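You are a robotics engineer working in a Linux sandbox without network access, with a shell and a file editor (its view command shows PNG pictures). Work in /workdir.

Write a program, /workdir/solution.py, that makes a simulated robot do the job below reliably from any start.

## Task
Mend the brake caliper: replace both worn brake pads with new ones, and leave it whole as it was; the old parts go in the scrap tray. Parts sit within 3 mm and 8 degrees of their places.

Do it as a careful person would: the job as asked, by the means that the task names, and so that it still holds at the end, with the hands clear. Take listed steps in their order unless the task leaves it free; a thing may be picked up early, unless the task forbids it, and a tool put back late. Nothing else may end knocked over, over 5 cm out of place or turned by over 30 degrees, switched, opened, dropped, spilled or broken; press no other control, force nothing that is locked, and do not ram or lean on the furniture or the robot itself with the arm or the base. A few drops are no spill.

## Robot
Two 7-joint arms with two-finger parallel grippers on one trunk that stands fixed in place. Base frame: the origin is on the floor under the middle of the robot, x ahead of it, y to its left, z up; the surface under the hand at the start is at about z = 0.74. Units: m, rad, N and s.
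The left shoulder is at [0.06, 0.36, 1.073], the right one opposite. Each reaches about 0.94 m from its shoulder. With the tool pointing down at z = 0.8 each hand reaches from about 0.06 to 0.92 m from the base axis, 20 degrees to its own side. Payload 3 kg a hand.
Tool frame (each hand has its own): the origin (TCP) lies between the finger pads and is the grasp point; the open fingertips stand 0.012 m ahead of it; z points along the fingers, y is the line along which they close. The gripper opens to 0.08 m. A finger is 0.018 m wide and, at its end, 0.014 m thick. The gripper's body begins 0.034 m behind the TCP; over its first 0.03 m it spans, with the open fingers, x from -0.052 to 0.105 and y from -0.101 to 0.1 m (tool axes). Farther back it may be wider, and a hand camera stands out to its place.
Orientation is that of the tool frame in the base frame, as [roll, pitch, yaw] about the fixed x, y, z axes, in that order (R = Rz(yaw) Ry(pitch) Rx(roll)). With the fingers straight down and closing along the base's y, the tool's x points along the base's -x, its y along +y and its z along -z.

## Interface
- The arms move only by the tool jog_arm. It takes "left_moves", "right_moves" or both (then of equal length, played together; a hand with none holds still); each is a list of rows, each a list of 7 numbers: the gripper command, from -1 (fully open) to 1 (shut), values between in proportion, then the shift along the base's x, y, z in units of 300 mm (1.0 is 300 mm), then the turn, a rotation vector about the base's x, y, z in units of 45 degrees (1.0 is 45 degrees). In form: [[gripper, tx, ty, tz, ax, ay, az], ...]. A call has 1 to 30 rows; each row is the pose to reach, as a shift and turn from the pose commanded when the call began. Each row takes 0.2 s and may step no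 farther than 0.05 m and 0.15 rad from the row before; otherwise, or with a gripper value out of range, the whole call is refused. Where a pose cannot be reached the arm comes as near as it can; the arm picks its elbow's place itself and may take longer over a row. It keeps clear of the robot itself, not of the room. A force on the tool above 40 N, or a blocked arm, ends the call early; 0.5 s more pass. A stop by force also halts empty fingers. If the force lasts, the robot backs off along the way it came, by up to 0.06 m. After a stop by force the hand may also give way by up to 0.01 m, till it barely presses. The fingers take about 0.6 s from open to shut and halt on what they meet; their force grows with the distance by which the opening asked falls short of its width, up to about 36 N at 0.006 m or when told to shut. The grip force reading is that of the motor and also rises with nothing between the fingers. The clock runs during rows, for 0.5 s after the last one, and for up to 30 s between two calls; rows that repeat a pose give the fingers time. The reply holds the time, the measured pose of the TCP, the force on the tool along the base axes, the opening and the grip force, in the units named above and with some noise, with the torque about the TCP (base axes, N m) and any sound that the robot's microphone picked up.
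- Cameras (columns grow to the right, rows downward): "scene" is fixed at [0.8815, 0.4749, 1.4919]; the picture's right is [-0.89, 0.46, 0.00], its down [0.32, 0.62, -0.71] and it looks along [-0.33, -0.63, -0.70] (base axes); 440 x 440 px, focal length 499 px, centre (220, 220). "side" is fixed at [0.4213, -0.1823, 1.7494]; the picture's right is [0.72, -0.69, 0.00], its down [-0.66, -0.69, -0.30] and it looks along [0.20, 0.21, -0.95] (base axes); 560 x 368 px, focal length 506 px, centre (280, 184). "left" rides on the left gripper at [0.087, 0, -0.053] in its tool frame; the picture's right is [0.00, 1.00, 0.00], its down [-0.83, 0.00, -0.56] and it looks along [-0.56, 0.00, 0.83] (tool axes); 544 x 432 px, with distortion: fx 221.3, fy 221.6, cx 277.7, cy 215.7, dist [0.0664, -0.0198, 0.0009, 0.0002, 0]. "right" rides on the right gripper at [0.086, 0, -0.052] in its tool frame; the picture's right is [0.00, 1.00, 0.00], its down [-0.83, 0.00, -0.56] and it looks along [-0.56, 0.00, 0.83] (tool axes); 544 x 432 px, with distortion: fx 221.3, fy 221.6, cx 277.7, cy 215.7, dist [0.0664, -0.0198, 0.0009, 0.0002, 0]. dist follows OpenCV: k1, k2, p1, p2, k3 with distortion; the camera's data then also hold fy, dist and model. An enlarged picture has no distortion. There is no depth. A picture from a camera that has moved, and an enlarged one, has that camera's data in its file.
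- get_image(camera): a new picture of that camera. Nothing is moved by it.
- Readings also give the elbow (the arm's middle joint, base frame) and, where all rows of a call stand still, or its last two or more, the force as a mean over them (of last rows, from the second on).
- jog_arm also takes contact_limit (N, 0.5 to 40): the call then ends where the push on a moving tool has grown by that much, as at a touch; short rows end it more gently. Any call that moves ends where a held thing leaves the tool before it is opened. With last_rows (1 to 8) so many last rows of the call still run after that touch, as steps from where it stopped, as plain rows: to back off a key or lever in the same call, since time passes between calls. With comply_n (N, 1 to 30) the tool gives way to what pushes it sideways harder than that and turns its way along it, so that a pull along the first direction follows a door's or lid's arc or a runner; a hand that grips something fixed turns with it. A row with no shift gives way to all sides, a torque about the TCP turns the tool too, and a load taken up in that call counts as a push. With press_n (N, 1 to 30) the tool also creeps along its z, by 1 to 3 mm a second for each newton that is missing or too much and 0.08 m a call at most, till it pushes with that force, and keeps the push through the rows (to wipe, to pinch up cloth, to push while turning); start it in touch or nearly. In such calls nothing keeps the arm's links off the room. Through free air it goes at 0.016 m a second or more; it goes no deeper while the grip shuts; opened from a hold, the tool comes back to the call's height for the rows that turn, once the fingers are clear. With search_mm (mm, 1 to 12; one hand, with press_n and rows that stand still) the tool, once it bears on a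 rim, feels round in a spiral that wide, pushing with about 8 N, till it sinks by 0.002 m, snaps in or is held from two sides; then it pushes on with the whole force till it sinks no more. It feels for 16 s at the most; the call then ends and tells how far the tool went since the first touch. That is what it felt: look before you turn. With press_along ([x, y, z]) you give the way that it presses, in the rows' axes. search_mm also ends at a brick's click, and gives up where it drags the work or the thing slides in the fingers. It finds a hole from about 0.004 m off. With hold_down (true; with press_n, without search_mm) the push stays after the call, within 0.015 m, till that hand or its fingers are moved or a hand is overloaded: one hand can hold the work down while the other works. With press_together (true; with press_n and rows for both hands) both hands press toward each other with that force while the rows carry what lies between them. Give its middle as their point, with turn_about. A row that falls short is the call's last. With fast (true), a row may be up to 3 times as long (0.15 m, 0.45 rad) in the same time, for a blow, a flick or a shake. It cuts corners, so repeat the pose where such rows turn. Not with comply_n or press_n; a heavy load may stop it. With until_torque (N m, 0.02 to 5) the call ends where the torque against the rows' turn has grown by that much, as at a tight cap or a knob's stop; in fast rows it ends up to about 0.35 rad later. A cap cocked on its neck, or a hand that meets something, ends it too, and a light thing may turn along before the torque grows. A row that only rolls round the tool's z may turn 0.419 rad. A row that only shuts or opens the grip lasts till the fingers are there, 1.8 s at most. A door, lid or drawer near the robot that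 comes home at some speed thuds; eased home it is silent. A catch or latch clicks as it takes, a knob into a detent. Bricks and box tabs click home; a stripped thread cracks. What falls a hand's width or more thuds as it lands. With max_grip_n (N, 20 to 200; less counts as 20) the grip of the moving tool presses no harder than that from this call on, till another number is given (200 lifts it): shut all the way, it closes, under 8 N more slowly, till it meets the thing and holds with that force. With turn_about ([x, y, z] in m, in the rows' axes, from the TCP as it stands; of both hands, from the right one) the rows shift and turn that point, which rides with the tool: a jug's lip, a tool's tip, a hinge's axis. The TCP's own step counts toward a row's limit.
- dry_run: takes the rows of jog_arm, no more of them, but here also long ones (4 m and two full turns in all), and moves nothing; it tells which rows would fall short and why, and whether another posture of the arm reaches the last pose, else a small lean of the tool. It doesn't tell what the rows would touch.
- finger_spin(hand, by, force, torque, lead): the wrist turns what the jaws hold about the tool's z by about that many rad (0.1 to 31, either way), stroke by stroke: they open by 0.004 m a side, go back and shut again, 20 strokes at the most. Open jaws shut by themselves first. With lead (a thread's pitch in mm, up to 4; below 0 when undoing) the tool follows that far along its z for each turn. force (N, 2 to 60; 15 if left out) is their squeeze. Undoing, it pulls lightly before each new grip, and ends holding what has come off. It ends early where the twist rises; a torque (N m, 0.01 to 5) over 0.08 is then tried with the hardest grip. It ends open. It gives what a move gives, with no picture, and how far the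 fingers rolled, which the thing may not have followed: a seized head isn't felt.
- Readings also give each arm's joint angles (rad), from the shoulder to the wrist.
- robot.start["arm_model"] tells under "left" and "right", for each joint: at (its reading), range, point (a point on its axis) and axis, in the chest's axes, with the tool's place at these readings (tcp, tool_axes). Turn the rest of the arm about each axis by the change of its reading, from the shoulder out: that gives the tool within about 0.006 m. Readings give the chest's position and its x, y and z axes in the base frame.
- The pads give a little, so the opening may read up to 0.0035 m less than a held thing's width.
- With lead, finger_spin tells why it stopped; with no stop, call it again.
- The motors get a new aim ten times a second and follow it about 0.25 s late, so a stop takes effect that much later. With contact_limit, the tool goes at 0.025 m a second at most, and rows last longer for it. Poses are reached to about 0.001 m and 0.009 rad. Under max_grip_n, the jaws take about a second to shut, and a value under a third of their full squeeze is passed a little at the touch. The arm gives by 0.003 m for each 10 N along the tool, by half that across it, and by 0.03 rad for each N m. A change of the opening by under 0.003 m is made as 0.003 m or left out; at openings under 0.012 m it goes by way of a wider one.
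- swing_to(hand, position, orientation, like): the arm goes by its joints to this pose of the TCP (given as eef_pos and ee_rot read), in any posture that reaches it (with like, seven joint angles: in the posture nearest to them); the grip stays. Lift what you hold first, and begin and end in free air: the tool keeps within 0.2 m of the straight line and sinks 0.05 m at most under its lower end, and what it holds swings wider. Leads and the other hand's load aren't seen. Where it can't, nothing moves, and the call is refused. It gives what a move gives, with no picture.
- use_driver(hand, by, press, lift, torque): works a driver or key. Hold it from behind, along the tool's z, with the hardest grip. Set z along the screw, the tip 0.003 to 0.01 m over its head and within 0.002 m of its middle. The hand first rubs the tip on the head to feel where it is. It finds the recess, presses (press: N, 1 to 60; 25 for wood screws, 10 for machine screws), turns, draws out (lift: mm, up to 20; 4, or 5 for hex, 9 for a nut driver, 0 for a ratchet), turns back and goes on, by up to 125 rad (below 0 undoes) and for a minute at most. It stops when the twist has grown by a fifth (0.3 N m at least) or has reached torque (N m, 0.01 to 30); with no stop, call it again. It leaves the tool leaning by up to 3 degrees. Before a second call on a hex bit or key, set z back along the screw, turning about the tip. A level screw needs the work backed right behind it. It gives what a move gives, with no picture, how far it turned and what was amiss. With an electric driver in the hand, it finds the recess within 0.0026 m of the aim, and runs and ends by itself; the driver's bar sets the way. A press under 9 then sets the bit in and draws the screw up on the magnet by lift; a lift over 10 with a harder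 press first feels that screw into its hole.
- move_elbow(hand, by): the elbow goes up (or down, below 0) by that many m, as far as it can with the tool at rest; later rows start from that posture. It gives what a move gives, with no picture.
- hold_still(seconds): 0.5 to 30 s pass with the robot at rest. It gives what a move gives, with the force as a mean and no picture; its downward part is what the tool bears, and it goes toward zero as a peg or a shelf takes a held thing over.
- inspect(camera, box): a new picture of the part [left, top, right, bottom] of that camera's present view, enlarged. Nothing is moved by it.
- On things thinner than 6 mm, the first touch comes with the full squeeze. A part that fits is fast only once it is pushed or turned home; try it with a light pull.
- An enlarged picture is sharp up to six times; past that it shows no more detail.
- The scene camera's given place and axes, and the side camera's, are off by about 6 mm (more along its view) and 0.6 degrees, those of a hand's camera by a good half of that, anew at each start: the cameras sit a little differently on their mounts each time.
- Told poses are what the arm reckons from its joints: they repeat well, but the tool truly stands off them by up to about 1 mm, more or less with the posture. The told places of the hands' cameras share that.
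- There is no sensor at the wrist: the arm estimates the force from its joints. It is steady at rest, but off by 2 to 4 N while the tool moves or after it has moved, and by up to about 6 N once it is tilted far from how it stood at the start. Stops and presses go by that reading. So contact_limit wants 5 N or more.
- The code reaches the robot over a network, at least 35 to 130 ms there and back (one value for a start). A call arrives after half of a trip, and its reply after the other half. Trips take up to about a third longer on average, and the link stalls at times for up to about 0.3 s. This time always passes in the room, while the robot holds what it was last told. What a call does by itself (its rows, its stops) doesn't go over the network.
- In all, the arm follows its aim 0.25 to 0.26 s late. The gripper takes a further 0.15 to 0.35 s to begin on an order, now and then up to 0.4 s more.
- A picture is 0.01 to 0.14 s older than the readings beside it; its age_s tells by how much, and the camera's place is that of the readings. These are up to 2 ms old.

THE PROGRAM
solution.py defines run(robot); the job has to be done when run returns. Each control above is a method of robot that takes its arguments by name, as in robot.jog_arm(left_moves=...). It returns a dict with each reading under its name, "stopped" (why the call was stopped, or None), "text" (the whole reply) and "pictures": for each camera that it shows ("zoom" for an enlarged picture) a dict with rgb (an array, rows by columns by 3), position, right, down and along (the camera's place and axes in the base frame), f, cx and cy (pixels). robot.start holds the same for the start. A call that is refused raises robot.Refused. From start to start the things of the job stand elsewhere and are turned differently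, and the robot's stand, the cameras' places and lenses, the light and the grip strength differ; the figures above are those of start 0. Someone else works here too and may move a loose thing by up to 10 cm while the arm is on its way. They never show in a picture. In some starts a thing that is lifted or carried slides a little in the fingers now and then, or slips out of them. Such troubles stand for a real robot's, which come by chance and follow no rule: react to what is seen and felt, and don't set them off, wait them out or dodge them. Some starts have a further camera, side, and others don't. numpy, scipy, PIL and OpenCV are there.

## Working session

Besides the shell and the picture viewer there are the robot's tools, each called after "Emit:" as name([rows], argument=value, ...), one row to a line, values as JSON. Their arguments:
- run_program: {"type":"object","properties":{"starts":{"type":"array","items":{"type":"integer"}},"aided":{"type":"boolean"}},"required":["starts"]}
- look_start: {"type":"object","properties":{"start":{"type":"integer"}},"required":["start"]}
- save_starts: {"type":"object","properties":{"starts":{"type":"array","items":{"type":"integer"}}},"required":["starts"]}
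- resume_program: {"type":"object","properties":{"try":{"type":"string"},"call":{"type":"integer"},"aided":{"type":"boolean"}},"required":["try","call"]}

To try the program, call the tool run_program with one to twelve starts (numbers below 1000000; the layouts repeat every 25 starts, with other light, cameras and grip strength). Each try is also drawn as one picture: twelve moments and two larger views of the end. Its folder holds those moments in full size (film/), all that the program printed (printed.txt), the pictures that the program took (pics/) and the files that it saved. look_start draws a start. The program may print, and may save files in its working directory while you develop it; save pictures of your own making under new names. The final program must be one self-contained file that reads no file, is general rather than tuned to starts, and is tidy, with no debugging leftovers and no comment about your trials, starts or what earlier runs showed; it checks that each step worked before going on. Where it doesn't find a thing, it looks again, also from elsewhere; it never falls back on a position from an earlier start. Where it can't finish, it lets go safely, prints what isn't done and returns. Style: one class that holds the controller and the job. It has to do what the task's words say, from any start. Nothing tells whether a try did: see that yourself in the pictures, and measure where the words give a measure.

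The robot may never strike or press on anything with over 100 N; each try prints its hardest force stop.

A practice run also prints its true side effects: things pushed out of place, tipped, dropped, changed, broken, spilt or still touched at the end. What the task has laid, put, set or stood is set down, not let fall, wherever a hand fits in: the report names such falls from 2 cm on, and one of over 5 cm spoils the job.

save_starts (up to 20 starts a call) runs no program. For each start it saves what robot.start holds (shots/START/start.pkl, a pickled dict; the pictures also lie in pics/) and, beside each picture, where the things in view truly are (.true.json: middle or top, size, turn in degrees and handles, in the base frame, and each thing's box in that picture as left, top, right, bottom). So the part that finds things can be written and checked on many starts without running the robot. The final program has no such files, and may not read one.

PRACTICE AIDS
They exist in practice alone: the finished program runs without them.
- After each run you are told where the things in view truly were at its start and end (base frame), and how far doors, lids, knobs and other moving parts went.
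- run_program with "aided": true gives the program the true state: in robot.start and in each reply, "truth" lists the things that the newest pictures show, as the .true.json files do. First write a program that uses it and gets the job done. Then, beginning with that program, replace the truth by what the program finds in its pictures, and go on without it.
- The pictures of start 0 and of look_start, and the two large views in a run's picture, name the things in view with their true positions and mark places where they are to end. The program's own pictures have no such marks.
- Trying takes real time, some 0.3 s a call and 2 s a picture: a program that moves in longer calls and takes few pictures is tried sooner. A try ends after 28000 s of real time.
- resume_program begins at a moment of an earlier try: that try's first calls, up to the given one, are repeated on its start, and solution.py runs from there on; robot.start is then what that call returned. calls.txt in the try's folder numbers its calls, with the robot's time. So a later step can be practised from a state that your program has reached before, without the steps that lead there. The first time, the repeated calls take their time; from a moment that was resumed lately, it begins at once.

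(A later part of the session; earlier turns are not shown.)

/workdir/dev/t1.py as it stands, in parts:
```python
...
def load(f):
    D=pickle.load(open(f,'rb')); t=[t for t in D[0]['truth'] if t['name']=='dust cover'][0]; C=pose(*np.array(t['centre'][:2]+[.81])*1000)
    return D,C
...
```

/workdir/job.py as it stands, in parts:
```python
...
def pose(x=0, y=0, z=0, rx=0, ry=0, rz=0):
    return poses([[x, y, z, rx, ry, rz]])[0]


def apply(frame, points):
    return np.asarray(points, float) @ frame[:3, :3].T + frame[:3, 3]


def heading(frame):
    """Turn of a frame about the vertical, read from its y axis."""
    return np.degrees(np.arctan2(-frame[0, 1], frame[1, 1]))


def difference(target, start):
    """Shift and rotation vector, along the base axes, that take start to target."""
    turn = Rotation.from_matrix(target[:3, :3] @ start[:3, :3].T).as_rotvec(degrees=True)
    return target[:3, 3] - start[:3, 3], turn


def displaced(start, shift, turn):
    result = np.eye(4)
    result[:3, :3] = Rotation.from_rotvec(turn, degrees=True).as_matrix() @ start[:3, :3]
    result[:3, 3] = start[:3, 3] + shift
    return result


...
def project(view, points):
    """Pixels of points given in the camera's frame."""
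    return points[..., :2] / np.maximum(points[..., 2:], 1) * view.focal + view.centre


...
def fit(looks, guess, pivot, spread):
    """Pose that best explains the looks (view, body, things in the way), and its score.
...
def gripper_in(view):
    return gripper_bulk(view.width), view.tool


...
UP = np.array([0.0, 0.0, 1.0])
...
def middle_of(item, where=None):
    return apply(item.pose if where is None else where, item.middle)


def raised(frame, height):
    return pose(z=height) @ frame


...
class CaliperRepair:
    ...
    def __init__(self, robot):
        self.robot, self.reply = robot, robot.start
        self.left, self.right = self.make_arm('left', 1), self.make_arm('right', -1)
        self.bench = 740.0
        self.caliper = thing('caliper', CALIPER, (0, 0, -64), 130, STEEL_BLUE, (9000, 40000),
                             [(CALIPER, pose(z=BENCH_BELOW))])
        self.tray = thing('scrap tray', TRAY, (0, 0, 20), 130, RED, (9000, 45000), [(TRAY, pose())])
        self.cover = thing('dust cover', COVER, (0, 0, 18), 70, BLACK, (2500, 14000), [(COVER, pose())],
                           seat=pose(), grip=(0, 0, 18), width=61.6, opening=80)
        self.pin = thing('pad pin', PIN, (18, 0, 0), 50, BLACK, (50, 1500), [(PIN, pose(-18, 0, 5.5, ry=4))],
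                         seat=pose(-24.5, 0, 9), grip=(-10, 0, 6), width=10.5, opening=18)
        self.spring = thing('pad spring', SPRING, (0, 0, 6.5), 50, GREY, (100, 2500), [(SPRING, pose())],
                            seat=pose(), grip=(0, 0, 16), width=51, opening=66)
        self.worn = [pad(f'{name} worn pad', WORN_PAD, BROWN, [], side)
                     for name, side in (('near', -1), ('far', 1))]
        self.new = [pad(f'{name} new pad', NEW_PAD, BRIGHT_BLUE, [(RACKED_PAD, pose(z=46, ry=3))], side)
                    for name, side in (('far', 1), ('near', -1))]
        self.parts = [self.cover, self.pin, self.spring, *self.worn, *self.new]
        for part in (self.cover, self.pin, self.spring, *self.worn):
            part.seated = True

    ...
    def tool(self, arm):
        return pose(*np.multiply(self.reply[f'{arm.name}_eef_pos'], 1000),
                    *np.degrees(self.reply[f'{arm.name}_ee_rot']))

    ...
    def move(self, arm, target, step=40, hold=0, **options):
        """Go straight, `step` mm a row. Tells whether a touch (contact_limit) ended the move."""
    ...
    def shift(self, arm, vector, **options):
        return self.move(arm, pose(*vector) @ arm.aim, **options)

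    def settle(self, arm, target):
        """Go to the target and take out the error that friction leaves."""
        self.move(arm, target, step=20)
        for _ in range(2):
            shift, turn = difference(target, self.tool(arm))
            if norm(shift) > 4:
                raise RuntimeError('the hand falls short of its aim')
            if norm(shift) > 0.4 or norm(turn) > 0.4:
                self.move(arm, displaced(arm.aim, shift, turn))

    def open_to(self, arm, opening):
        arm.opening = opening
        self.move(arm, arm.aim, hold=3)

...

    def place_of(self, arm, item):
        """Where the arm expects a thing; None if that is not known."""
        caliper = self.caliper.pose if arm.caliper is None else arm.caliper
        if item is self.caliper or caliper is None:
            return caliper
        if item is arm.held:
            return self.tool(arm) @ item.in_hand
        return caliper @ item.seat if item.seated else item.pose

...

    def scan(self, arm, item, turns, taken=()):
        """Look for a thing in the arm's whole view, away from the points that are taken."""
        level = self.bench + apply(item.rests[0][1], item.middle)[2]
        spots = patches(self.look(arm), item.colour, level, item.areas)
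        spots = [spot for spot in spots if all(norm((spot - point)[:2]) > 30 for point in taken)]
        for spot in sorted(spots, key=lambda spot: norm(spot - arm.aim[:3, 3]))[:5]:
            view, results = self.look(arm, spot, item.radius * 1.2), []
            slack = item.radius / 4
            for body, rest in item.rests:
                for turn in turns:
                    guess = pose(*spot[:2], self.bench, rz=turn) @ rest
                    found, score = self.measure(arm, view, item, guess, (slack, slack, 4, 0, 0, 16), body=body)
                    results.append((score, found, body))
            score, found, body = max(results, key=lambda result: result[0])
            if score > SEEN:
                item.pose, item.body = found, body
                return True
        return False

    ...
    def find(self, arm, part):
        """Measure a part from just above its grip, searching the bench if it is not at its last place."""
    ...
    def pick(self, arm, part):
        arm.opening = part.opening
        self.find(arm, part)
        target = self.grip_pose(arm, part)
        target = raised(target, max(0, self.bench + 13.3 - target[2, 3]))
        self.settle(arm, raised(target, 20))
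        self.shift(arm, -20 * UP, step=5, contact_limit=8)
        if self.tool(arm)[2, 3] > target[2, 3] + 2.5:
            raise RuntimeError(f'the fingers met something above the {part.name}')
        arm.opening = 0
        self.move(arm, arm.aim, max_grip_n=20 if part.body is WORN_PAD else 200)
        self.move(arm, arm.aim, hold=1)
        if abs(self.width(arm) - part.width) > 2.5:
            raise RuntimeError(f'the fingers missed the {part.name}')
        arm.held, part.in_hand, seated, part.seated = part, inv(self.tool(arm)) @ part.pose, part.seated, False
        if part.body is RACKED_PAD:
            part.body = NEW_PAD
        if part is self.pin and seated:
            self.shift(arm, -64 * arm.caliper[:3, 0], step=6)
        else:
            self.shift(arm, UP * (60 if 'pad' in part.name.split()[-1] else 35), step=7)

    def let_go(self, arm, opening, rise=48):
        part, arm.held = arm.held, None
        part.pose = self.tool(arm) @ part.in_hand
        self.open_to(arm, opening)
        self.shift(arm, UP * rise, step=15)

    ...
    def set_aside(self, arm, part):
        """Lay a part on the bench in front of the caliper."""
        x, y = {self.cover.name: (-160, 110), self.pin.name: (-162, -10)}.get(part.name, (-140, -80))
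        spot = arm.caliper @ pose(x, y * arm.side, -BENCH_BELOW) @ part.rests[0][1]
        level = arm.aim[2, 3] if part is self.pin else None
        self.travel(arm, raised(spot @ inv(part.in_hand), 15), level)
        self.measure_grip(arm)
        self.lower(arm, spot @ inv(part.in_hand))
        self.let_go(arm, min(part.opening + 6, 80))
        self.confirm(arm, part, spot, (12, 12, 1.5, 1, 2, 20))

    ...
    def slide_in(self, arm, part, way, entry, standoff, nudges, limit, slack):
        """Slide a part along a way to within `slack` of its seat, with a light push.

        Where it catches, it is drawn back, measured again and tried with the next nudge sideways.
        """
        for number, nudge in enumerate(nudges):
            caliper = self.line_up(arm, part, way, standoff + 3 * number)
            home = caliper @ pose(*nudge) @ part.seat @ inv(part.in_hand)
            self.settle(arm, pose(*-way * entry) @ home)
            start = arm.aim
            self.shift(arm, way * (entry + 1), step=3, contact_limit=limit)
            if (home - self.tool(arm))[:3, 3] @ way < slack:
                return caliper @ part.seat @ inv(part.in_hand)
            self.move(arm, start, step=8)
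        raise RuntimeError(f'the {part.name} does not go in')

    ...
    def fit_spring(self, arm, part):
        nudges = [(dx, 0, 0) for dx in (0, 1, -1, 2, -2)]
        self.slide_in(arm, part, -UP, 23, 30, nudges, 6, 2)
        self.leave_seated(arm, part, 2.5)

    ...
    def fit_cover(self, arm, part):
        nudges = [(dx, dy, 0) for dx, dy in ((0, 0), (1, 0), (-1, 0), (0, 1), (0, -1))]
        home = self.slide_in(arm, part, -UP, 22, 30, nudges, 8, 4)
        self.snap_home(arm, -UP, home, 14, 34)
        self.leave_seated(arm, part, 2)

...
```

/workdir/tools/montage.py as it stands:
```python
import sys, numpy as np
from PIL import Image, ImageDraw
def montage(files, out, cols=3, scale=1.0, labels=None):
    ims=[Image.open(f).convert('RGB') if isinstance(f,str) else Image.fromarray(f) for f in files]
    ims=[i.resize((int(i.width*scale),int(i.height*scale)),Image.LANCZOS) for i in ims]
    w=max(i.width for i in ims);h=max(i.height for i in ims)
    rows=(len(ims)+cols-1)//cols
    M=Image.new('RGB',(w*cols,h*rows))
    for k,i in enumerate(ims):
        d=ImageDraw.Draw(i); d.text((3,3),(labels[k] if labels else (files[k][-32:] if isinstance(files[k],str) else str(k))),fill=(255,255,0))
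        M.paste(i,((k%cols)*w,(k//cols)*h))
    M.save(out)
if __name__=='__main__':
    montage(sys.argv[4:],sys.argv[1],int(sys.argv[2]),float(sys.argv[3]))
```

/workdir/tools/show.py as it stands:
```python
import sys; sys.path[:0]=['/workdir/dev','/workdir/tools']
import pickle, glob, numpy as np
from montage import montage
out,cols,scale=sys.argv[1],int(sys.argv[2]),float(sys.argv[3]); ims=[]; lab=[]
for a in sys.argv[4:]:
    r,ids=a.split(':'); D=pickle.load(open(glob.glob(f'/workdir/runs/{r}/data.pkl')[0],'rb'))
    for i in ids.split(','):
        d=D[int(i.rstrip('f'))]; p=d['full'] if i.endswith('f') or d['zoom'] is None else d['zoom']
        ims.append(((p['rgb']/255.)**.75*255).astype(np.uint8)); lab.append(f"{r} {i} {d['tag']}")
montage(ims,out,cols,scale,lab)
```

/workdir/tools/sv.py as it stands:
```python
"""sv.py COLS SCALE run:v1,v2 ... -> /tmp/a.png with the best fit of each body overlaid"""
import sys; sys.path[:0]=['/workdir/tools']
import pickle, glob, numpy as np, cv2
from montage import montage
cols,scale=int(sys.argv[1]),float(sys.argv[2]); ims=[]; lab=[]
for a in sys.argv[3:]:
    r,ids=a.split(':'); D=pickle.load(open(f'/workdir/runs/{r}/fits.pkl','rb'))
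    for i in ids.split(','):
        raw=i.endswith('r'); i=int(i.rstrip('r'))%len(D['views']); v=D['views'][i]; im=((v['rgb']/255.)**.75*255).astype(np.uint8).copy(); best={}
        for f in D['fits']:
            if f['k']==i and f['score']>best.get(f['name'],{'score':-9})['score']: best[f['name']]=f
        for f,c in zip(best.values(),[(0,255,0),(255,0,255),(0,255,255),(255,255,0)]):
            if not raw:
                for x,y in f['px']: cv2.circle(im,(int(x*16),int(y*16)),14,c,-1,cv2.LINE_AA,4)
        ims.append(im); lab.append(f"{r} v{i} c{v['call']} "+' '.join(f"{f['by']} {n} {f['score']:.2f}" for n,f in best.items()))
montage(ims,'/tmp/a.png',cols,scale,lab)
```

Emit:
run_program(starts=[5], aided=true)

```text
start 5: the program ran to its end; ended at 85 s after 82 calls; force stops 0; side effects: none; picture: runs/018_start5/film.png
truly, at the start (base frame, m): new brake pad middle [0.679, 0.259, 0.776], turned -90.0 degrees; new brake pad middle [0.679, 0.191, 0.776], turned -90.0 degrees; dust cover middle [0.705, -0.01, 0.828], turned -90.0 degrees; scrap tray top [0.695, -0.275, 0.744], turned -90.0 degrees; scrap tray middle [0.695, -0.275, 0.754], turned -90.0 degrees
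truly, at the end (base frame, m): new brake pad middle [0.679, 0.259, 0.776], turned -90.0 degrees; new brake pad middle [0.679, 0.191, 0.776], turned -90.0 degrees; pad spring middle [0.705, -0.01, 0.816], turned -90.0 degrees; pad pin middle [0.699, -0.01, 0.819], turned -90.0 degrees; dust cover middle [0.545, -0.12, 0.758], turned -90.0 degrees; worn brake pad middle [0.696, -0.01, 0.8], turned -90.0 degrees; worn brake pad middle [0.714, -0.01, 0.8], turned 90.0 degrees; scrap tray top [0.695, -0.275, 0.744], turned -90.0 degrees; leaflet middle [0.936, -0.051, 0.873], turned -95.0 degrees; scrap tray middle [0.695, -0.275, 0.754], turned -90.0 degrees
[40] pad pin: the fingers met something above the pad pin
[48] pad pin: the fingers met something above the pad pin
[56] pad pin: the fingers met something above the pad pin
[64] pad pin: the fingers met something above the pad pin
[72] pad pin: the fingers met something above the pad pin
[80] pad pin: the fingers met something above the pad pin
Traceback (most recent call last):
  File "/workdir/dev/wrap.py", line 58, in run
    else: job.run(spy)
          ~~~~~~~^^^^^
  File "/workdir/job.py", line 875, in run
    CaliperRepair(robot).work()
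    ~~~~~~~~~~~~~~~~~~~~~~~~~^^
  File "/workdir/job.py", line 860, in work
    self.carry(arm, part, self.set_aside)
    ~~~~~~~~~~^^^^^^^^^^^^^^^^^^^^^^^^^^^
  File "/workdir/job.py", line 852, in carry
    raise RuntimeError(f'gave up on the {part.name}')
RuntimeError: gave up on the pad pin
```

```bash
cd /workdir; head -75 runs/018_start5/log.txt | cut -c1-230; grep -n "pin seated" -A8 runs/016_start5/log.txt | cut -c1-200
```

```text
1 LOOK scan/look
        T new brake pad (0.679, 0.259, 0.776) -90.0 3
        T new brake pad (0.679, 0.191, 0.776) -90.0 3
        T dust cover (0.705, -0.01, 0.828) -90.0 0
        T scrap tray (0.695, -0.275, 0.754) -90.0 0
2 LOOK scan/look
      fit v0 scan CALIPER 0.45 [707.  -10.  809.5   0.    0.   -0.1] d [-2.3 -2.3 -0.5  0.   0.  -0.1]
3 arm_for/use/stand_by/travel l t 3.2 [ 449.5  369.7 1039.9   -0.    -0.3    0. ] F [-0.4 -1.   0.4] w 80.1 g 0 ey 0.37 
5 arm_for/use/prepare/travel r t 5.3 [556.8 -99.  910.2  -0.1   0.1  -0. ] F [-2.5 -3.8  0.7] w 80.1 g 0 ey -0.30 
6 arm_for/use/prepare/open_to r t 7.3 [556.7 -99.6 909.3   0.    0.1  -0. ] F [-3.  -2.6  0.2] w 18.4 g 0 ey -0.30 
7 LOOK prepare/look
8 arm_for/use/prepare/open_to r t 9.1 [556.7 -99.6 909.3   0.    0.1  -0. ] F [-3.2 -2.8  0.1] w 45.4 g 0 ey -0.30 
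9 LOOK prepare/look
10 arm_for/use/prepare/open_to r t 11.0 [556.7 -99.6 909.3   0.    0.1  -0. ] F [-3.3 -2.8 -0.2] w 72.4 g 0 ey -0.30 
11 LOOK prepare/look
12 arm_for/use/prepare r t 12.5 [666.9 -79.7 889.2  -0.1   0.1   0.1] F [-1.5 -3.   0.1] w 72.4 g 0 ey -0.28 
13 LOOK prepare/look
14 arm_for/use/prepare r t 14.0 [666.3  20.3 888.6  -0.1   0.1   0.1] F [-2.3 -1.5  0.6] w 72.4 g 0 ey -0.24 
15 LOOK prepare/look
16 arm_for/use/prepare r t 15.3 [706.9 -10.6 879.7   0.    0.1  -0. ] F [-1.4 -1.3 -1.8] w 72.4 g 0 ey -0.25 
17 LOOK prepare/look
      fit v1 calibrate fingers 0.86 [ 555.4  -97.6  908.1 -180.    -0.1 -180. ] d [ 1.2  2.   1.1 -0.   0.   0. ]
      fit v2 calibrate CALIPER 0.70 [704.8  -9.  809.9   0.    0.   -0. ] d [-2.2  1.   0.4  0.   0.   0.1]
18 pick/find/travel r t 18.6 [704.6  -9.2 876.    0.    0.1  -0. ] F [ 0.  -1.1 -0.7] w 80.1 g 0 ey -0.25 
19 LOOK find/look
      fit v3 find COVER 0.85 [704.6  -9.6 809.8   0.1   0.4  -0. ] d [-0.1 -0.1 -0.4  0.1  0.4 -0. ]
20 pick/settle r t 20.0 [704.7  -9.1 847.6   0.3   0.5  -0. ] F [-1.7 -1.3  1.3] w 80.1 g 0 ey -0.24 
21 pick/settle r t 20.8 [704.5 -10.2 847.8  -0.1   0.1   0.1] F [-1.1 -1.3 -0.1] w 80.1 g 0 ey -0.24 
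22 pick/settle r t 21.6 [705.3  -9.7 848.1   0.2   0.5   0. ] F [-1.2 -1.5 -1.2] w 80.1 g 0 ey -0.24 
23 pick/shift r t 23.0 [705.1  -9.5 828.    0.2   0.5   0. ] F [-1.1 -2.3  0.3] w 80.1 g 0 ey -0.24 
24 pick r t 24.7 [705.   -9.6 828.    0.2   0.5   0. ] F [-1.1 -2.   0.5] w 61.5 g 27 ey -0.24 
25 pick r t 25.7 [705.   -9.6 828.    0.2   0.5   0. ] F [-1.2 -2.1  0.4] w 61.5 g 28 ey -0.24 
26 pick/shift r t 27.2 [704.6  -9.7 862.4   0.2   0.5   0. ] F [-0.8 -0.4  0.8] w 61.5 g 28 ey -0.25 heard: pop
27 set_aside/travel r t 29.0 [ 545.  -119.3  861.3   -0.     0.3    0. ] F [-0.6 -1.4  1.5] w 61.5 g 29 ey -0.30 
28 set_aside/travel r t 30.6 [ 545.2 -119.   773.3   -0.     0.3    0. ] F [-2.  -0.9  0.5] w 61.5 g 28 ey -0.28 
29 LOOK measure_grip/look
        T dust cover (0.545, -0.119, 0.773) -90.0 0
      fit v4 measure_grip COVER 0.71 [ 545.3 -119.4  754.9   -0.1    0.    -0.1] d [-0.1  0.  -0.1  0.1 -0.2 -0. ]
30 set_aside/lower r t 31.6 [ 545.3 -119.3  766.7   -0.     0.3    0. ] F [-0.7 -1.1 -0.4] w 61.5 g 28 ey -0.28 
31 set_aside/lower r t 33.2 [ 545.3 -119.5  758.1    0.     0.4    0. ] F [-1.4 -2.3 -0.1] w 61.5 g 28 ey -0.28 stopped in row 4 (right hand): the force on the tool changed by as much as was asked; the commanded pose now l
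32 set_aside/let_go/open_to r t 35.0 [ 545.3 -119.4  758.1    0.     0.4    0. ] F [-1.3 -2.4  0.1] w 79.6 g 0 ey -0.28 
33 set_aside/let_go/shift r t 36.4 [ 544.3 -119.3  806.5    0.1    0.3    0. ] F [-1.5  0.   0.2] w 79.6 g 0 ey -0.29 
34 LOOK confirm/look
        T dust cover (0.545, -0.12, 0.758) -90.0 0
      fit v5 confirm COVER 0.79 [ 545.  -119.5  739.5    0.     0.6   -0. ] d [ 0.3  0.  -0.7  0.   0.6 -0. ]
35 pick/find/travel/shift r t 38.5 [ 545.2 -119.3  873.2    0.     0.3    0.1] F [-1.5 -2.5 -0.3] w 18.5 g 0 ey -0.30 
36 pick/find/travel r t 40.1 [670.5  -9.7 873.1  -0.2   0.1   0. ] F [-1.7 -2.8  0.1] w 18.5 g 0 ey -0.25 
37 LOOK find/look
        T pad spring (0.705, -0.01, 0.816) -90.0 0
        T pad pin (0.699, -0.01, 0.819) -90.0 90
        T worn brake pad (0.696, -0.01, 0.8) -90.0 0
        T worn brake pad (0.714, -0.01, 0.8) 90.0 0
      fit v6 find PIN 0.77 [679.6  -9.1 819.2  -0.    0.5  -0.1] d [-0.7  0.4 -0.1 -0.   0.5 -0.1]
38 pick/settle r t 41.4 [669.7  -8.7 845.5   0.3   0.3   0.1] F [-0.7 -2.9  1.1] w 18.5 g 0 ey -0.25 
39 pick/settle r t 42.1 [669.8  -9.1 845.4  -0.2   0.6   0. ] F [-1.1 -3.5  0.9] w 18.5 g 0 ey -0.25 
40 pick/shift r t 43.5 [669.5  -8.9 828.3   0.    0.5   0.1] F [-5.  -3.4  5.7] w 18.2 g 0 ey -0.24 
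PRINT pad pin: the fingers met something above the pad pin
41 recover/open_to r t 44.9 [669.5  -8.9 828.3   0.1   0.5   0.1] F [-5.2 -3.5  5.9] w 18.2 g 0 ey -0.24 
42 recover/shift r t 46.1 [669.2  -9.2 854.2  -0.1   0.5   0. ] F [-1.8 -1.6  0.3] w 18.5 g 0 ey -0.25 
43 pick/find/travel r t 47.0 [670.   -9.8 873.7  -0.   -0.2   0. ] F [-1.1 -2.1 -0.1] w 18.5 g 0 ey -0.25 
44 LOOK find/look
      fit v7 find PIN 0.73 [679.9  -9.7 819.1  -0.    0.6  -0.2] d [-0.5 -0.2 -0.2 -0.   0.6 -0.1]
45 pick/settle r t 48.3 [669.6  -9.2 845.8   0.3   0.3   0.1] F [-2.4  0.1 -0.5] w 18.5 g 0 ey -0.25 
46 pick/settle r t 49.1 [670.4  -9.9 844.2  -0.2   0.6  -0.5] F [-1.8 -0.7 -1. ] w 18.5 g 0 ey -0.25 
47 pick/settle r t 49.9 [669.4  -9.3 845.4  -0.2   0.6  -0. ] F [-1.1 -0.8 -2.1] w 18.5 g 0 ey -0.25 
48 pick/shift r t 51.2 [669.7  -9.1 828.2   0.    0.5   0.1] F [-1.3 -1.2  2.2] w 18.4 g 0 ey -0.24 
PRINT pad pin: the fingers met something above the pad pin
49 recover/open_to r t 52.6 [669.7  -9.1 828.2   0.    0.5   0.1] F [-1.2 -1.3  2.2] w 18.4 g 0 ey -0.24 
50 recover/shift r t 53.8 [669.4  -9.7 854.8  -0.1   0.5   0. ] F [-1.3 -1.4 -1.7] w 18.5 g 0 ey -0.25 
51 pick/find/travel r t 54.6 [669.4  -9.4 873.   -0.    0.    0.1] F [-0.9 -1.4 -1. ] w 18.5 g 0 ey -0.25 
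52 LOOK find/look
      fit v8 find PIN 0.77 [680.  -10.  819.4  -0.    0.6  -0. ] d [-0.4 -0.5  0.1 -0.   0.6 -0. ]
53 pick/settle r t 55.8 [669.9  -9.8 846.1   0.2   0.5   0. ] F [-3.6 -1.2  1.1] w 18.5 g 0 ey -0.25 
54 pick/settle r t 56.6 [670.1  -9.7 844.9  -0.2   0.7  -0. ] F [-4.1 -1.   0.5] w 18.5 g 0 ey -0.24 
55 pick/settle r t 57.4 [669.5 -10.6 845.4   0.2   0.5   0. ] F [-4.2 -2.1  0.1] w 18.5 g 0 ey -0.25 
66:LOOK pin seated 19
67-      T pad spring (0.705, -0.01, 0.816) -90.0 0
68-      T worn brake pad (0.696, -0.01, 0.8) -90.0 0
69-      T worn brake pad (0.714, -0.01, 0.8) 90.0 0
70-    r t 59.0 [669.8  -10.1  839.3   -0.21   0.17  -0.09] err [ 0.7  0.1 -0.3] F [-1.7, 1.1, 1.2] w 0.0173 g 0.0 
71-   settle r t 59.8 [670.5  -10.7  838.1    0.21  -0.    -0.09] err [0.7 0.8 0.6] F [-1.9, -0.6, 1.5] w 0.0173 g 0.0 
72-    r t 61.2 [670.6  -10.6  828.3    0.21  -0.    -0.09] err [ 0.6  0.7 -3.6] F [-1.7, -1.5, 2.2] w 0.0173 g 0.4 ["stopped in row 3 (right hand): the force on the tool changed by as much as was ask
73-   grip r t 62.4 [670.5  -10.1  828.3    0.21  -0.11   0.02] err [ 0.1 -0.5  0. ] F [-1.6, 0.1, 1.5] w 0.0105 g 28.1 
74-    r t 63.6 [670.5  -10.1  828.3    0.32   0.     0.02] err [ 0.1 -0.5  0. ] F [-2.0, 0.5, 1.3] w 0.0105 g 27.5 
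```

```bash
cd /workdir; python3 tools/sv.py 2 1.4 018_start5:0,6; cp /tmp/a.png /tmp/b.png; python3 tools/show.py /tmp/c.png 2 1.4 016_start5:20,21; python3 -c "
from PIL import Image
a,b=Image.open('/tmp/b.png'),Image.open('/tmp/c.png'); m=Image.new('RGB',(a.width,a.height+b.height)); m.paste(a,(0,0)); m.paste(b,(0,a.height)); m.save('/tmp/a.png')"
```

```text
(no output)
```

View /tmp/a.png

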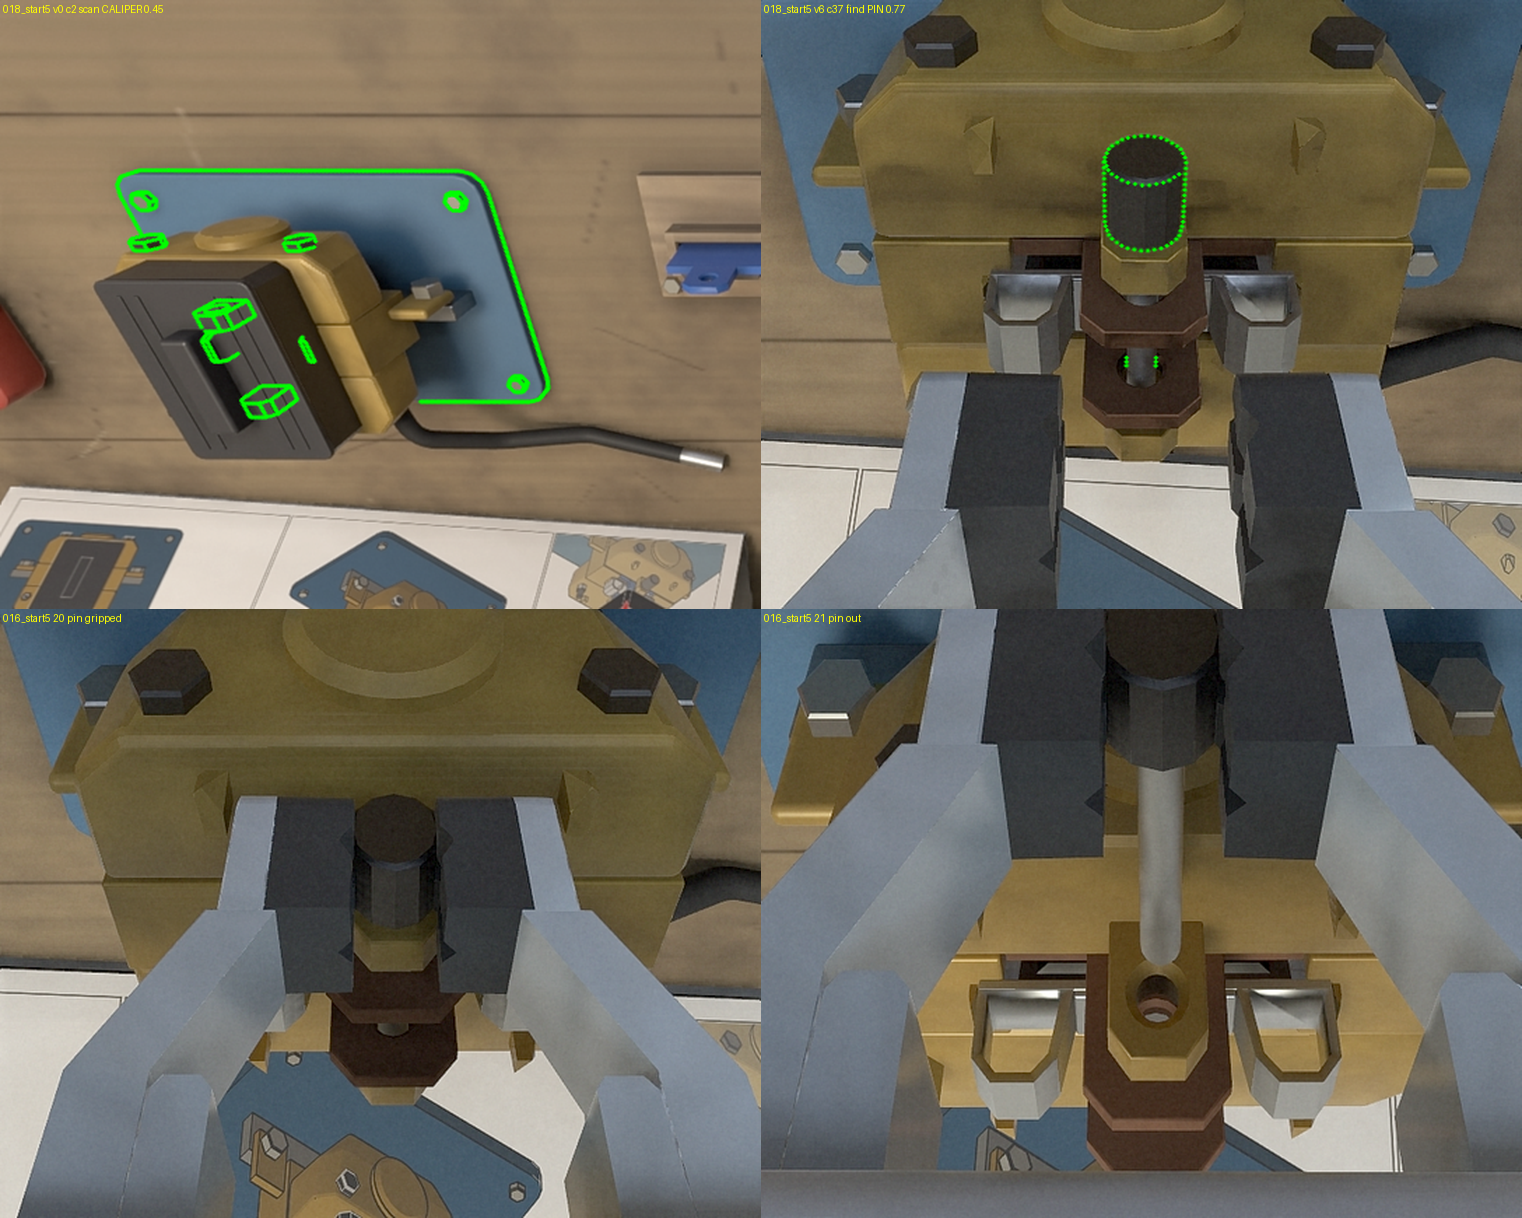

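```bash
cd /workdir; python3 - <<'E'
import pickle, numpy as np, cv2
from job import *
D=pickle.load(open('runs/018_start5/fits.pkl','rb')); v=SimpleNamespace(**D['views'][6]); K=pose(704.8,-9.6,809.9)
im=cv2.resize(((v.rgb/255.)**.7*255).astype(np.uint8)[50:170,110:440],None,fx=4,fy=4,interpolation=cv2.INTER_CUBIC)
for z,c in((0,(0,255,0)),(6.3,(255,0,255))):
  for x in(-38,-35,-32,-29):
    for y in(-27,-25,-23,-21,21,23,25,27):
        u=project(v,apply(inv(v.eye)@K,[x,y,z])); 
        if z==0 or x==-35: cv2.circle(im,(int((u[0]-110+.5)*4),int((u[1]-50+.5)*4)),1,c,-1)
cv2.imwrite('/tmp/a.png',im[...,::-1])
E
```

```text
(no output)
```

View /tmp/a.png

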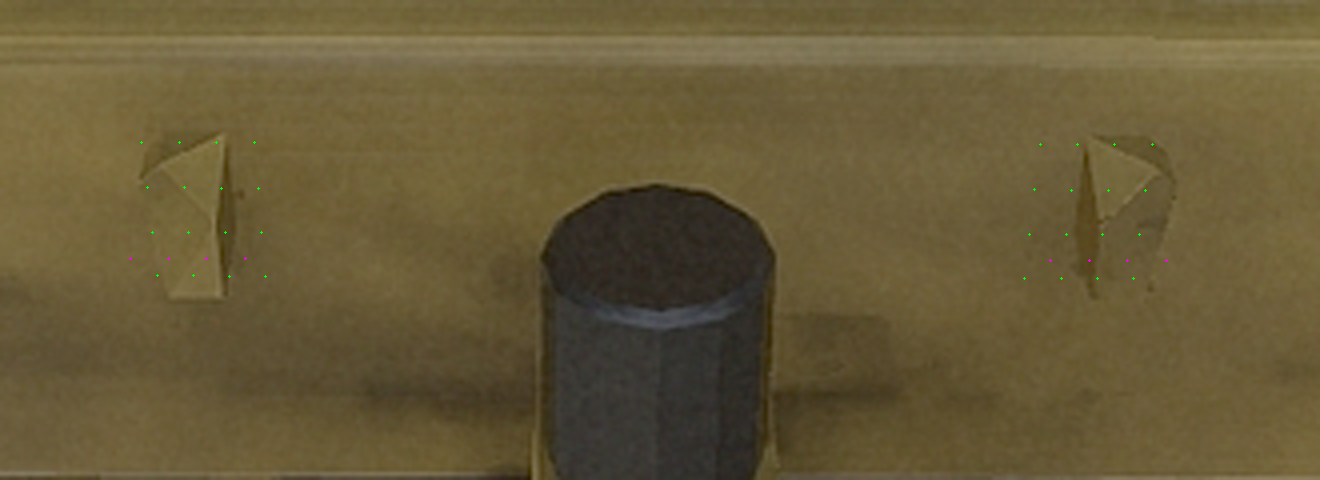

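```bash
cd /workdir; cat > tools/rep.py <<'E'
def edit(*pairs, path='/workdir/job.py'):
    s=open(path).read()
    for a,b in zip(pairs[::2],pairs[1::2]):
        assert s.count(a)==1,(s.count(a),a)
        s=s.replace(a,b)
    open(path,'w').write(s)
def between(start,end,new,path='/workdir/job.py'):
    s=open(path).read(); assert s.count(start)==1,(s.count(start),start); i=s.index(start); j=s.index(end,i+1)
    open(path,'w').write(s[:i]+new+s[j:])
E
cat > /tmp/e.py <<'E'
import sys; sys.path[:0]=['/workdir/tools']
from rep import *
between('    def settle(self','    def open_to(','''    def approach(self, arm, target, way):
        """Come up to the target along a way, taking out the error that friction leaves."""
        error = np.zeros((2, 3))
        for back in (8, 4, 0):
            wanted = pose(*-way * back) @ target
            self.move(arm, displaced(wanted, *error), step=20)
            error += 0.7 * np.array(difference(wanted, self.tool(arm)))
            if norm(error[0]) > 4:
                raise RuntimeError('the hand falls short of its aim')
        return displaced(target, *error)

''')
between('    def place_of(self','    def scan(','''    def place_of(self, arm, item, caliper=None):
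        """Where the arm expects a thing; None if that is not known."""
        if caliper is None:
            caliper = self.caliper.pose if arm.caliper is None else arm.caliper
        if item is self.caliper:
            return caliper
        if item is arm.held:
            return self.tool(arm) @ item.in_hand
        return caliper @ item.seat if item.seated else item.pose

    def measure(self, arm, view, item, guess, spread, pivot=None, body=None):
        """Pose and score of a thing near the guess. Turns are about its middle unless a pivot is given."""
        others = [(other.body, self.place_of(arm, other, guess if item is self.caliper else None))
                  for other in (self.caliper, *self.parts) if other is not item]
        others = [gripper_in(view), *(other for other in others if other[1] is not None)]
        if pivot is None:
            pivot = pose(*middle_of(item, guess), rz=heading(guess))
        return fit([(view, body or item.body, others)], guess, pivot, spread)

''')
edit('''        self.settle(arm, raised(target, 20))
        self.shift(arm, -20 * UP, step=5, contact_limit=8)
        if self.tool(arm)[2, 3] > target[2, 3] + 2.5:''','''        above = self.approach(arm, raised(target, 18), -UP)
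        self.move(arm, raised(above, -18), step=5, contact_limit=8)
        if self.tool(arm)[2, 3] > target[2, 3] + 3.8:''',
'''            self.settle(arm, pose(*-way * entry) @ home)
            start = arm.aim
            self.shift(arm, way * (entry + 1), step=3, contact_limit=limit)
''','''            start = self.approach(arm, pose(*-way * entry) @ home, way)
            self.move(arm, pose(*way * (entry + 1)) @ start, step=3, contact_limit=limit)
''',
"width=10.5, opening=18)","width=10.5, opening=14)",
"        arm.opening = part.opening\n        self.find(arm, part)","        arm.opening = part.opening if part.seated else min(part.opening + 8, 80)\n        self.find(arm, part)",
"self.let_go(arm, min(part.opening + 6, 80))","self.let_go(arm, min(part.opening + 8, 80))",
"self.slide_in(arm, part, -UP, 23, 30,","self.slide_in(arm, part, -UP, 22, 32,","self.slide_in(arm, part, -UP, 22, 30,","self.slide_in(arm, part, -UP, 22, 32,")
E
python3 /tmp/e.py
```

```text
(no output)
```

Emit:
run_program(starts=[5], aided=true)

```text
start 5: the program ran to its end; ended at 619 s after 504 calls; force stops 1, the hardest at 40 N; side effects: none; picture: runs/019_start5/film.png
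truly, at the start (base frame, m): new brake pad middle [0.679, 0.259, 0.776], turned -90.0 degrees; new brake pad middle [0.679, 0.191, 0.776], turned -90.0 degrees; dust cover middle [0.705, -0.01, 0.828], turned -90.0 degrees; scrap tray top [0.695, -0.275, 0.744], turned -90.0 degrees; scrap tray middle [0.695, -0.275, 0.754], turned -90.0 degrees
truly, at the end (base frame, m): new brake pad middle [0.699, -0.01, 0.8], turned -90.0 degrees; new brake pad middle [0.712, -0.01, 0.8], turned 90.0 degrees; pad pin middle [0.602, 0.055, 0.745], turned -163.0 degrees; dust cover middle [0.705, -0.01, 0.828], turned -90.0 degrees; worn brake pad middle [0.688, -0.31, 0.746], turned -90.0 degrees; worn brake pad middle [0.69, -0.24, 0.746], turned 90.0 degrees; scrap tray top [0.695, -0.275, 0.744], turned -90.0 degrees; blue plug middle [0.509, -0.6, 0.746], turned -180.0 degrees; black plug middle [0.577, -0.585, 0.746], turned -180.0 degrees; scrap tray middle [0.695, -0.275, 0.754], turned -90.0 degrees; yellow plug middle [0.647, -0.595, 0.746], turned -180.0 degrees
[61] pad spring: the fingers missed the pad spring
[71] pad spring: the fingers missed the pad spring
[81] pad spring: the fingers missed the pad spring
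[305] pad pin: the pad pin does not go in
[342] pad pin: the pad pin does not go in
[379] pad pin: the pad pin does not go in
[416] pad pin: the pad pin does not go in
[453] pad pin: the pad pin does not go in
```

```bash
cd /workdir; cat > tools/lg.sh <<'E'
#!/bin/bash
# lg.sh run from to : log lines of calls from..to
awk -v a=$2 -v b=$3 '/^[0-9]+ /{n=$1} n>=a&&n<=b' /workdir/runs/$1/log.txt | grep -v "^[0-9]* LOOK" | sed -E 's/  +/ /g; s/stopped in row ([0-9]+) \((left|right) hand\): the force on the tool changed.*/TOUCH\1/; s/ ey -?[0-9.]+//' | cut -c1-${4:-170}
E
chmod +x tools/lg.sh; tools/lg.sh 019_start5 35 95 | grep -v approach
```

```text
35 pick/find/travel/shift r t 40.1 [ 544.6 -119.9 872.8 -0. -0. 0.6] F [-1.4 -2.9 0.3] w 13.8 g 0 
36 pick/find/travel r t 41.7 [669.4 -10.2 872.1 -0. 0.3 0.1] F [-2.1 -1.7 0.4] w 13.8 g 0 
 T pad spring (0.705, -0.01, 0.816) -90.0 0
 T pad pin (0.699, -0.01, 0.819) -90.0 90
 T worn brake pad (0.696, -0.01, 0.8) -90.0 0
 T worn brake pad (0.714, -0.01, 0.8) 90.0 0
 fit v6 find PIN 0.78 [680.1 -9.4 819.3 -0. 0.5 0.1] d [-0.4 0.3 0.4 -0. 0.5 0. ]
41 pick r t 45.9 [669.8 -9.6 825.2 -0. 0.8 0.1] F [-0.7 0.5 2. ] w 13.8 g 0 
42 pick r t 47.1 [669.5 -9.4 825.2 -0.3 0.3 0.1] F [-1.4 0.4 1.5] w 10.9 g 28 
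43 pick r t 48.0 [669.5 -9.4 825.2 -0.2 0.3 0.1] F [-1.6 0.5 1.5] w 10.9 g 28 
44 pick/shift r t 50.8 [606.5 -9.9 824.6 0.2 0.5 0.2] F [ 0.9 -0.4 -2.1] w 10.9 g 28 heard: pop
45 set_aside/travel r t 52.0 [514. -0.2 824.9 -0.2 3.7 0. ] F [-1.7 -2.7 0.1] w 10.9 g 28 
46 set_aside/travel r t 53.2 [514.3 0.1 766.7 -0.2 3.8 0. ] F [-2. -1.6 1.1] w 10.9 g 28 
 T pad pin (0.543, 0.0, 0.759) -90.0 88
 fit v7 measure_grip PIN 0.58 [524.8 -0.2 759.1 0. 2.4 0.2] d [ 0.1 -0. 1.1 0. -1.7 -0.2]
48 set_aside/lower r t 54.2 [514.4 0. 761.1 -0.2 5.7 0. ] F [-1.3 -1.9 0.8] w 10.9 g 28 
49 set_aside/lower r t 55.7 [514.5 0.3 753.4 -0.2 5.6 -0. ] F [-0.4 -1. 0.5] w 10.9 g 28 TOUCH4
50 set_aside/let_go/open_to r t 57.5 [514.5 0.3 753.4 -0.2 5.6 -0. ] F [-0.6 -1.2 0.4] w 21.8 g 0 
51 set_aside/let_go/shift r t 58.8 [514. -0.8 801.7 -0.3 5.6 -0. ] F [-1.1 -0.1 0.3] w 21.8 g 0 
 T pad pin (0.543, -0.001, 0.745) -90.0 86
 fit v8 confirm PIN 0.74 [525.4 -1.5 745.3 -0. 4.2 1.7] d [ 0.3 -1. -0.1 -0. 0.2 1.6]
53 pick/find/travel/shift r t 60.8 [514.9 -0.4 873.2 -0.2 5.6 -0. ] F [-1.8 -2.1 0.1] w 66.0 g 0 
54 pick/find/travel r t 62.4 [705.1 -10. 874. 0.1 -0.1 0.2] F [-1.5 -1.6 0.1] w 66.0 g 0 
 fit v9 find SPRING 0.74 [705.9 -9.3 808.6 -0. -0. 0.1] d [ 0.9 0.3 -1.2 -0. -0. -0. ]
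59 pick r t 66.6 [706.1 -9.7 824.5 0.1 0.3 -0.1] F [-1.1 -1. -0.5] w 66.0 g 0 
60 pick r t 68.3 [706.1 -9.4 824.5 0.2 0.3 0.3] F [-0.6 -0.8 -0.2] w 54.4 g 28 
61 pick r t 69.3 [706.1 -9.4 824.5 0.2 0.3 0.3] F [-0.6 -0.8 -0.2] w 54.4 g 28 
PRINT pad spring: the fingers missed the pad spring
62 recover/open_to r t 71.1 [706.1 -9.4 824.5 0.2 0.3 0.3] F [-0.4 -1.1 -0.3] w 66.5 g 0 
63 recover/shift r t 72.2 [705.6 -10. 854.2 0.2 0.3 0.3] F [-0.6 -1.8 -0.1] w 66.5 g 0 
64 pick/find/travel r t 73.2 [705.3 -10.2 873.2 -0.1 -0.1 0.3] F [-1.3 -2.1 -1.6] w 66.5 g 0 
 fit v10 find SPRING 0.71 [704.9 -9.4 809. -0.1 0.1 0.1] d [-0.1 0.3 -0.8 -0.1 0.1 -0. ]
69 pick r t 77.5 [704.3 -9.4 824.3 0. 0.2 0.2] F [-0.9 -1.2 0.8] w 66.5 g 0 
70 pick r t 79.2 [704.3 -9.6 824.4 0. 0.2 0.2] F [-0.5 -1.2 0.9] w 54.4 g 28 
71 pick r t 80.2 [704.3 -9.6 824.4 0. 0.2 0.2] F [-0.6 -1.2 0.9] w 54.4 g 28 
PRINT pad spring: the fingers missed the pad spring
72 recover/open_to r t 81.8 [704.3 -9.6 824.4 0. 0.2 0.2] F [-0.6 -1. 0.8] w 66.5 g 0 
73 recover/shift r t 83.0 [704.5 -9.6 853.3 0. 0.2 0.2] F [-1.7 -0.9 -0.2] w 66.5 g 0 
74 pick/find/travel r t 84.0 [704.9 -9.8 873.7 0. 0.2 0.2] F [-1.8 -2.2 1.4] w 66.5 g 0 
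 fit v11 find SPRING 0.74 [705.4 -9.8 809.1 -0.1 0.1 0. ] d [ 0.4 -0.1 -0.7 -0.1 0.1 -0.1]
79 pick r t 88.2 [706.1 -9.9 824.7 -0. 0.2 0.2] F [-2.2 -2. 1.4] w 66.5 g 0 
80 pick r t 89.9 [706.1 -9.8 824.7 0. 0.2 -0.2] F [-2.2 -2.3 1.5] w 54.2 g 28 
81 pick r t 90.9 [706.1 -9.8 824.7 0. 0.2 -0.2] F [-2.5 -2.6 1.5] w 54.2 g 28 
PRINT pad spring: the fingers missed the pad spring
82 recover/open_to r t 92.7 [706.1 -9.7 824.7 0. 0.2 -0.2] F [-2.6 -2.4 1.4] w 66.3 g 0 
83 recover/shift r t 93.8 [705.7 -9.2 853.7 0. 0.2 -0.2] F [-2.6 -1.2 0.2] w 66.3 g 0 
84 pick/find/travel r t 94.8 [705.1 -10.4 873.2 0. 0.2 -0.2] F [-2. -1.1 0.5] w 66.3 g 0 
 fit v12 find SPRING 0.74 [705.6 -9.3 809.9 -0. 0.1 0. ] d [ 0.6 0.3 0.1 -0. 0.1 -0.1]
89 pick r t 99.1 [706.1 -9.5 826.3 0. 0.2 0.3] F [-1.6 -1.3 2.4] w 66.3 g 0 
90 pick r t 100.8 [706.2 -9.6 826.3 0. 0.2 0.3] F [-1.6 -1.5 2.4] w 51.2 g 27 
91 pick r t 101.7 [706.2 -9.6 826.3 0. 0.2 0.3] F [-1.5 -1.6 2.5] w 51.2 g 27 
92 pick/shift r t 103.3 [705.7 -9.6 860.6 0. 0.2 0.3] F [-0.8 0.8 -1.8] w 51.2 g 28 
93 set_aside/travel r t 105.0 [564.9 69.5 858.1 0.1 0.2 0.3] F [-4.2 -3.5 0. ] w 51.2 g 28 
94 set_aside/travel r t 106.6 [565.6 69.8 771.5 0.1 0.1 0.3] F [-2.2 -1.5 1. ] w 51.2 g 27 
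 T pad spring (0.565, 0.07, 0.762) -90.0 0
 fit v13 measure_grip SPRING 0.73 [564.9 69.9 755. 0. -0.2 0.1] d [ 0.3 -0.2 -0. 0. -0.3 -0.2]
```

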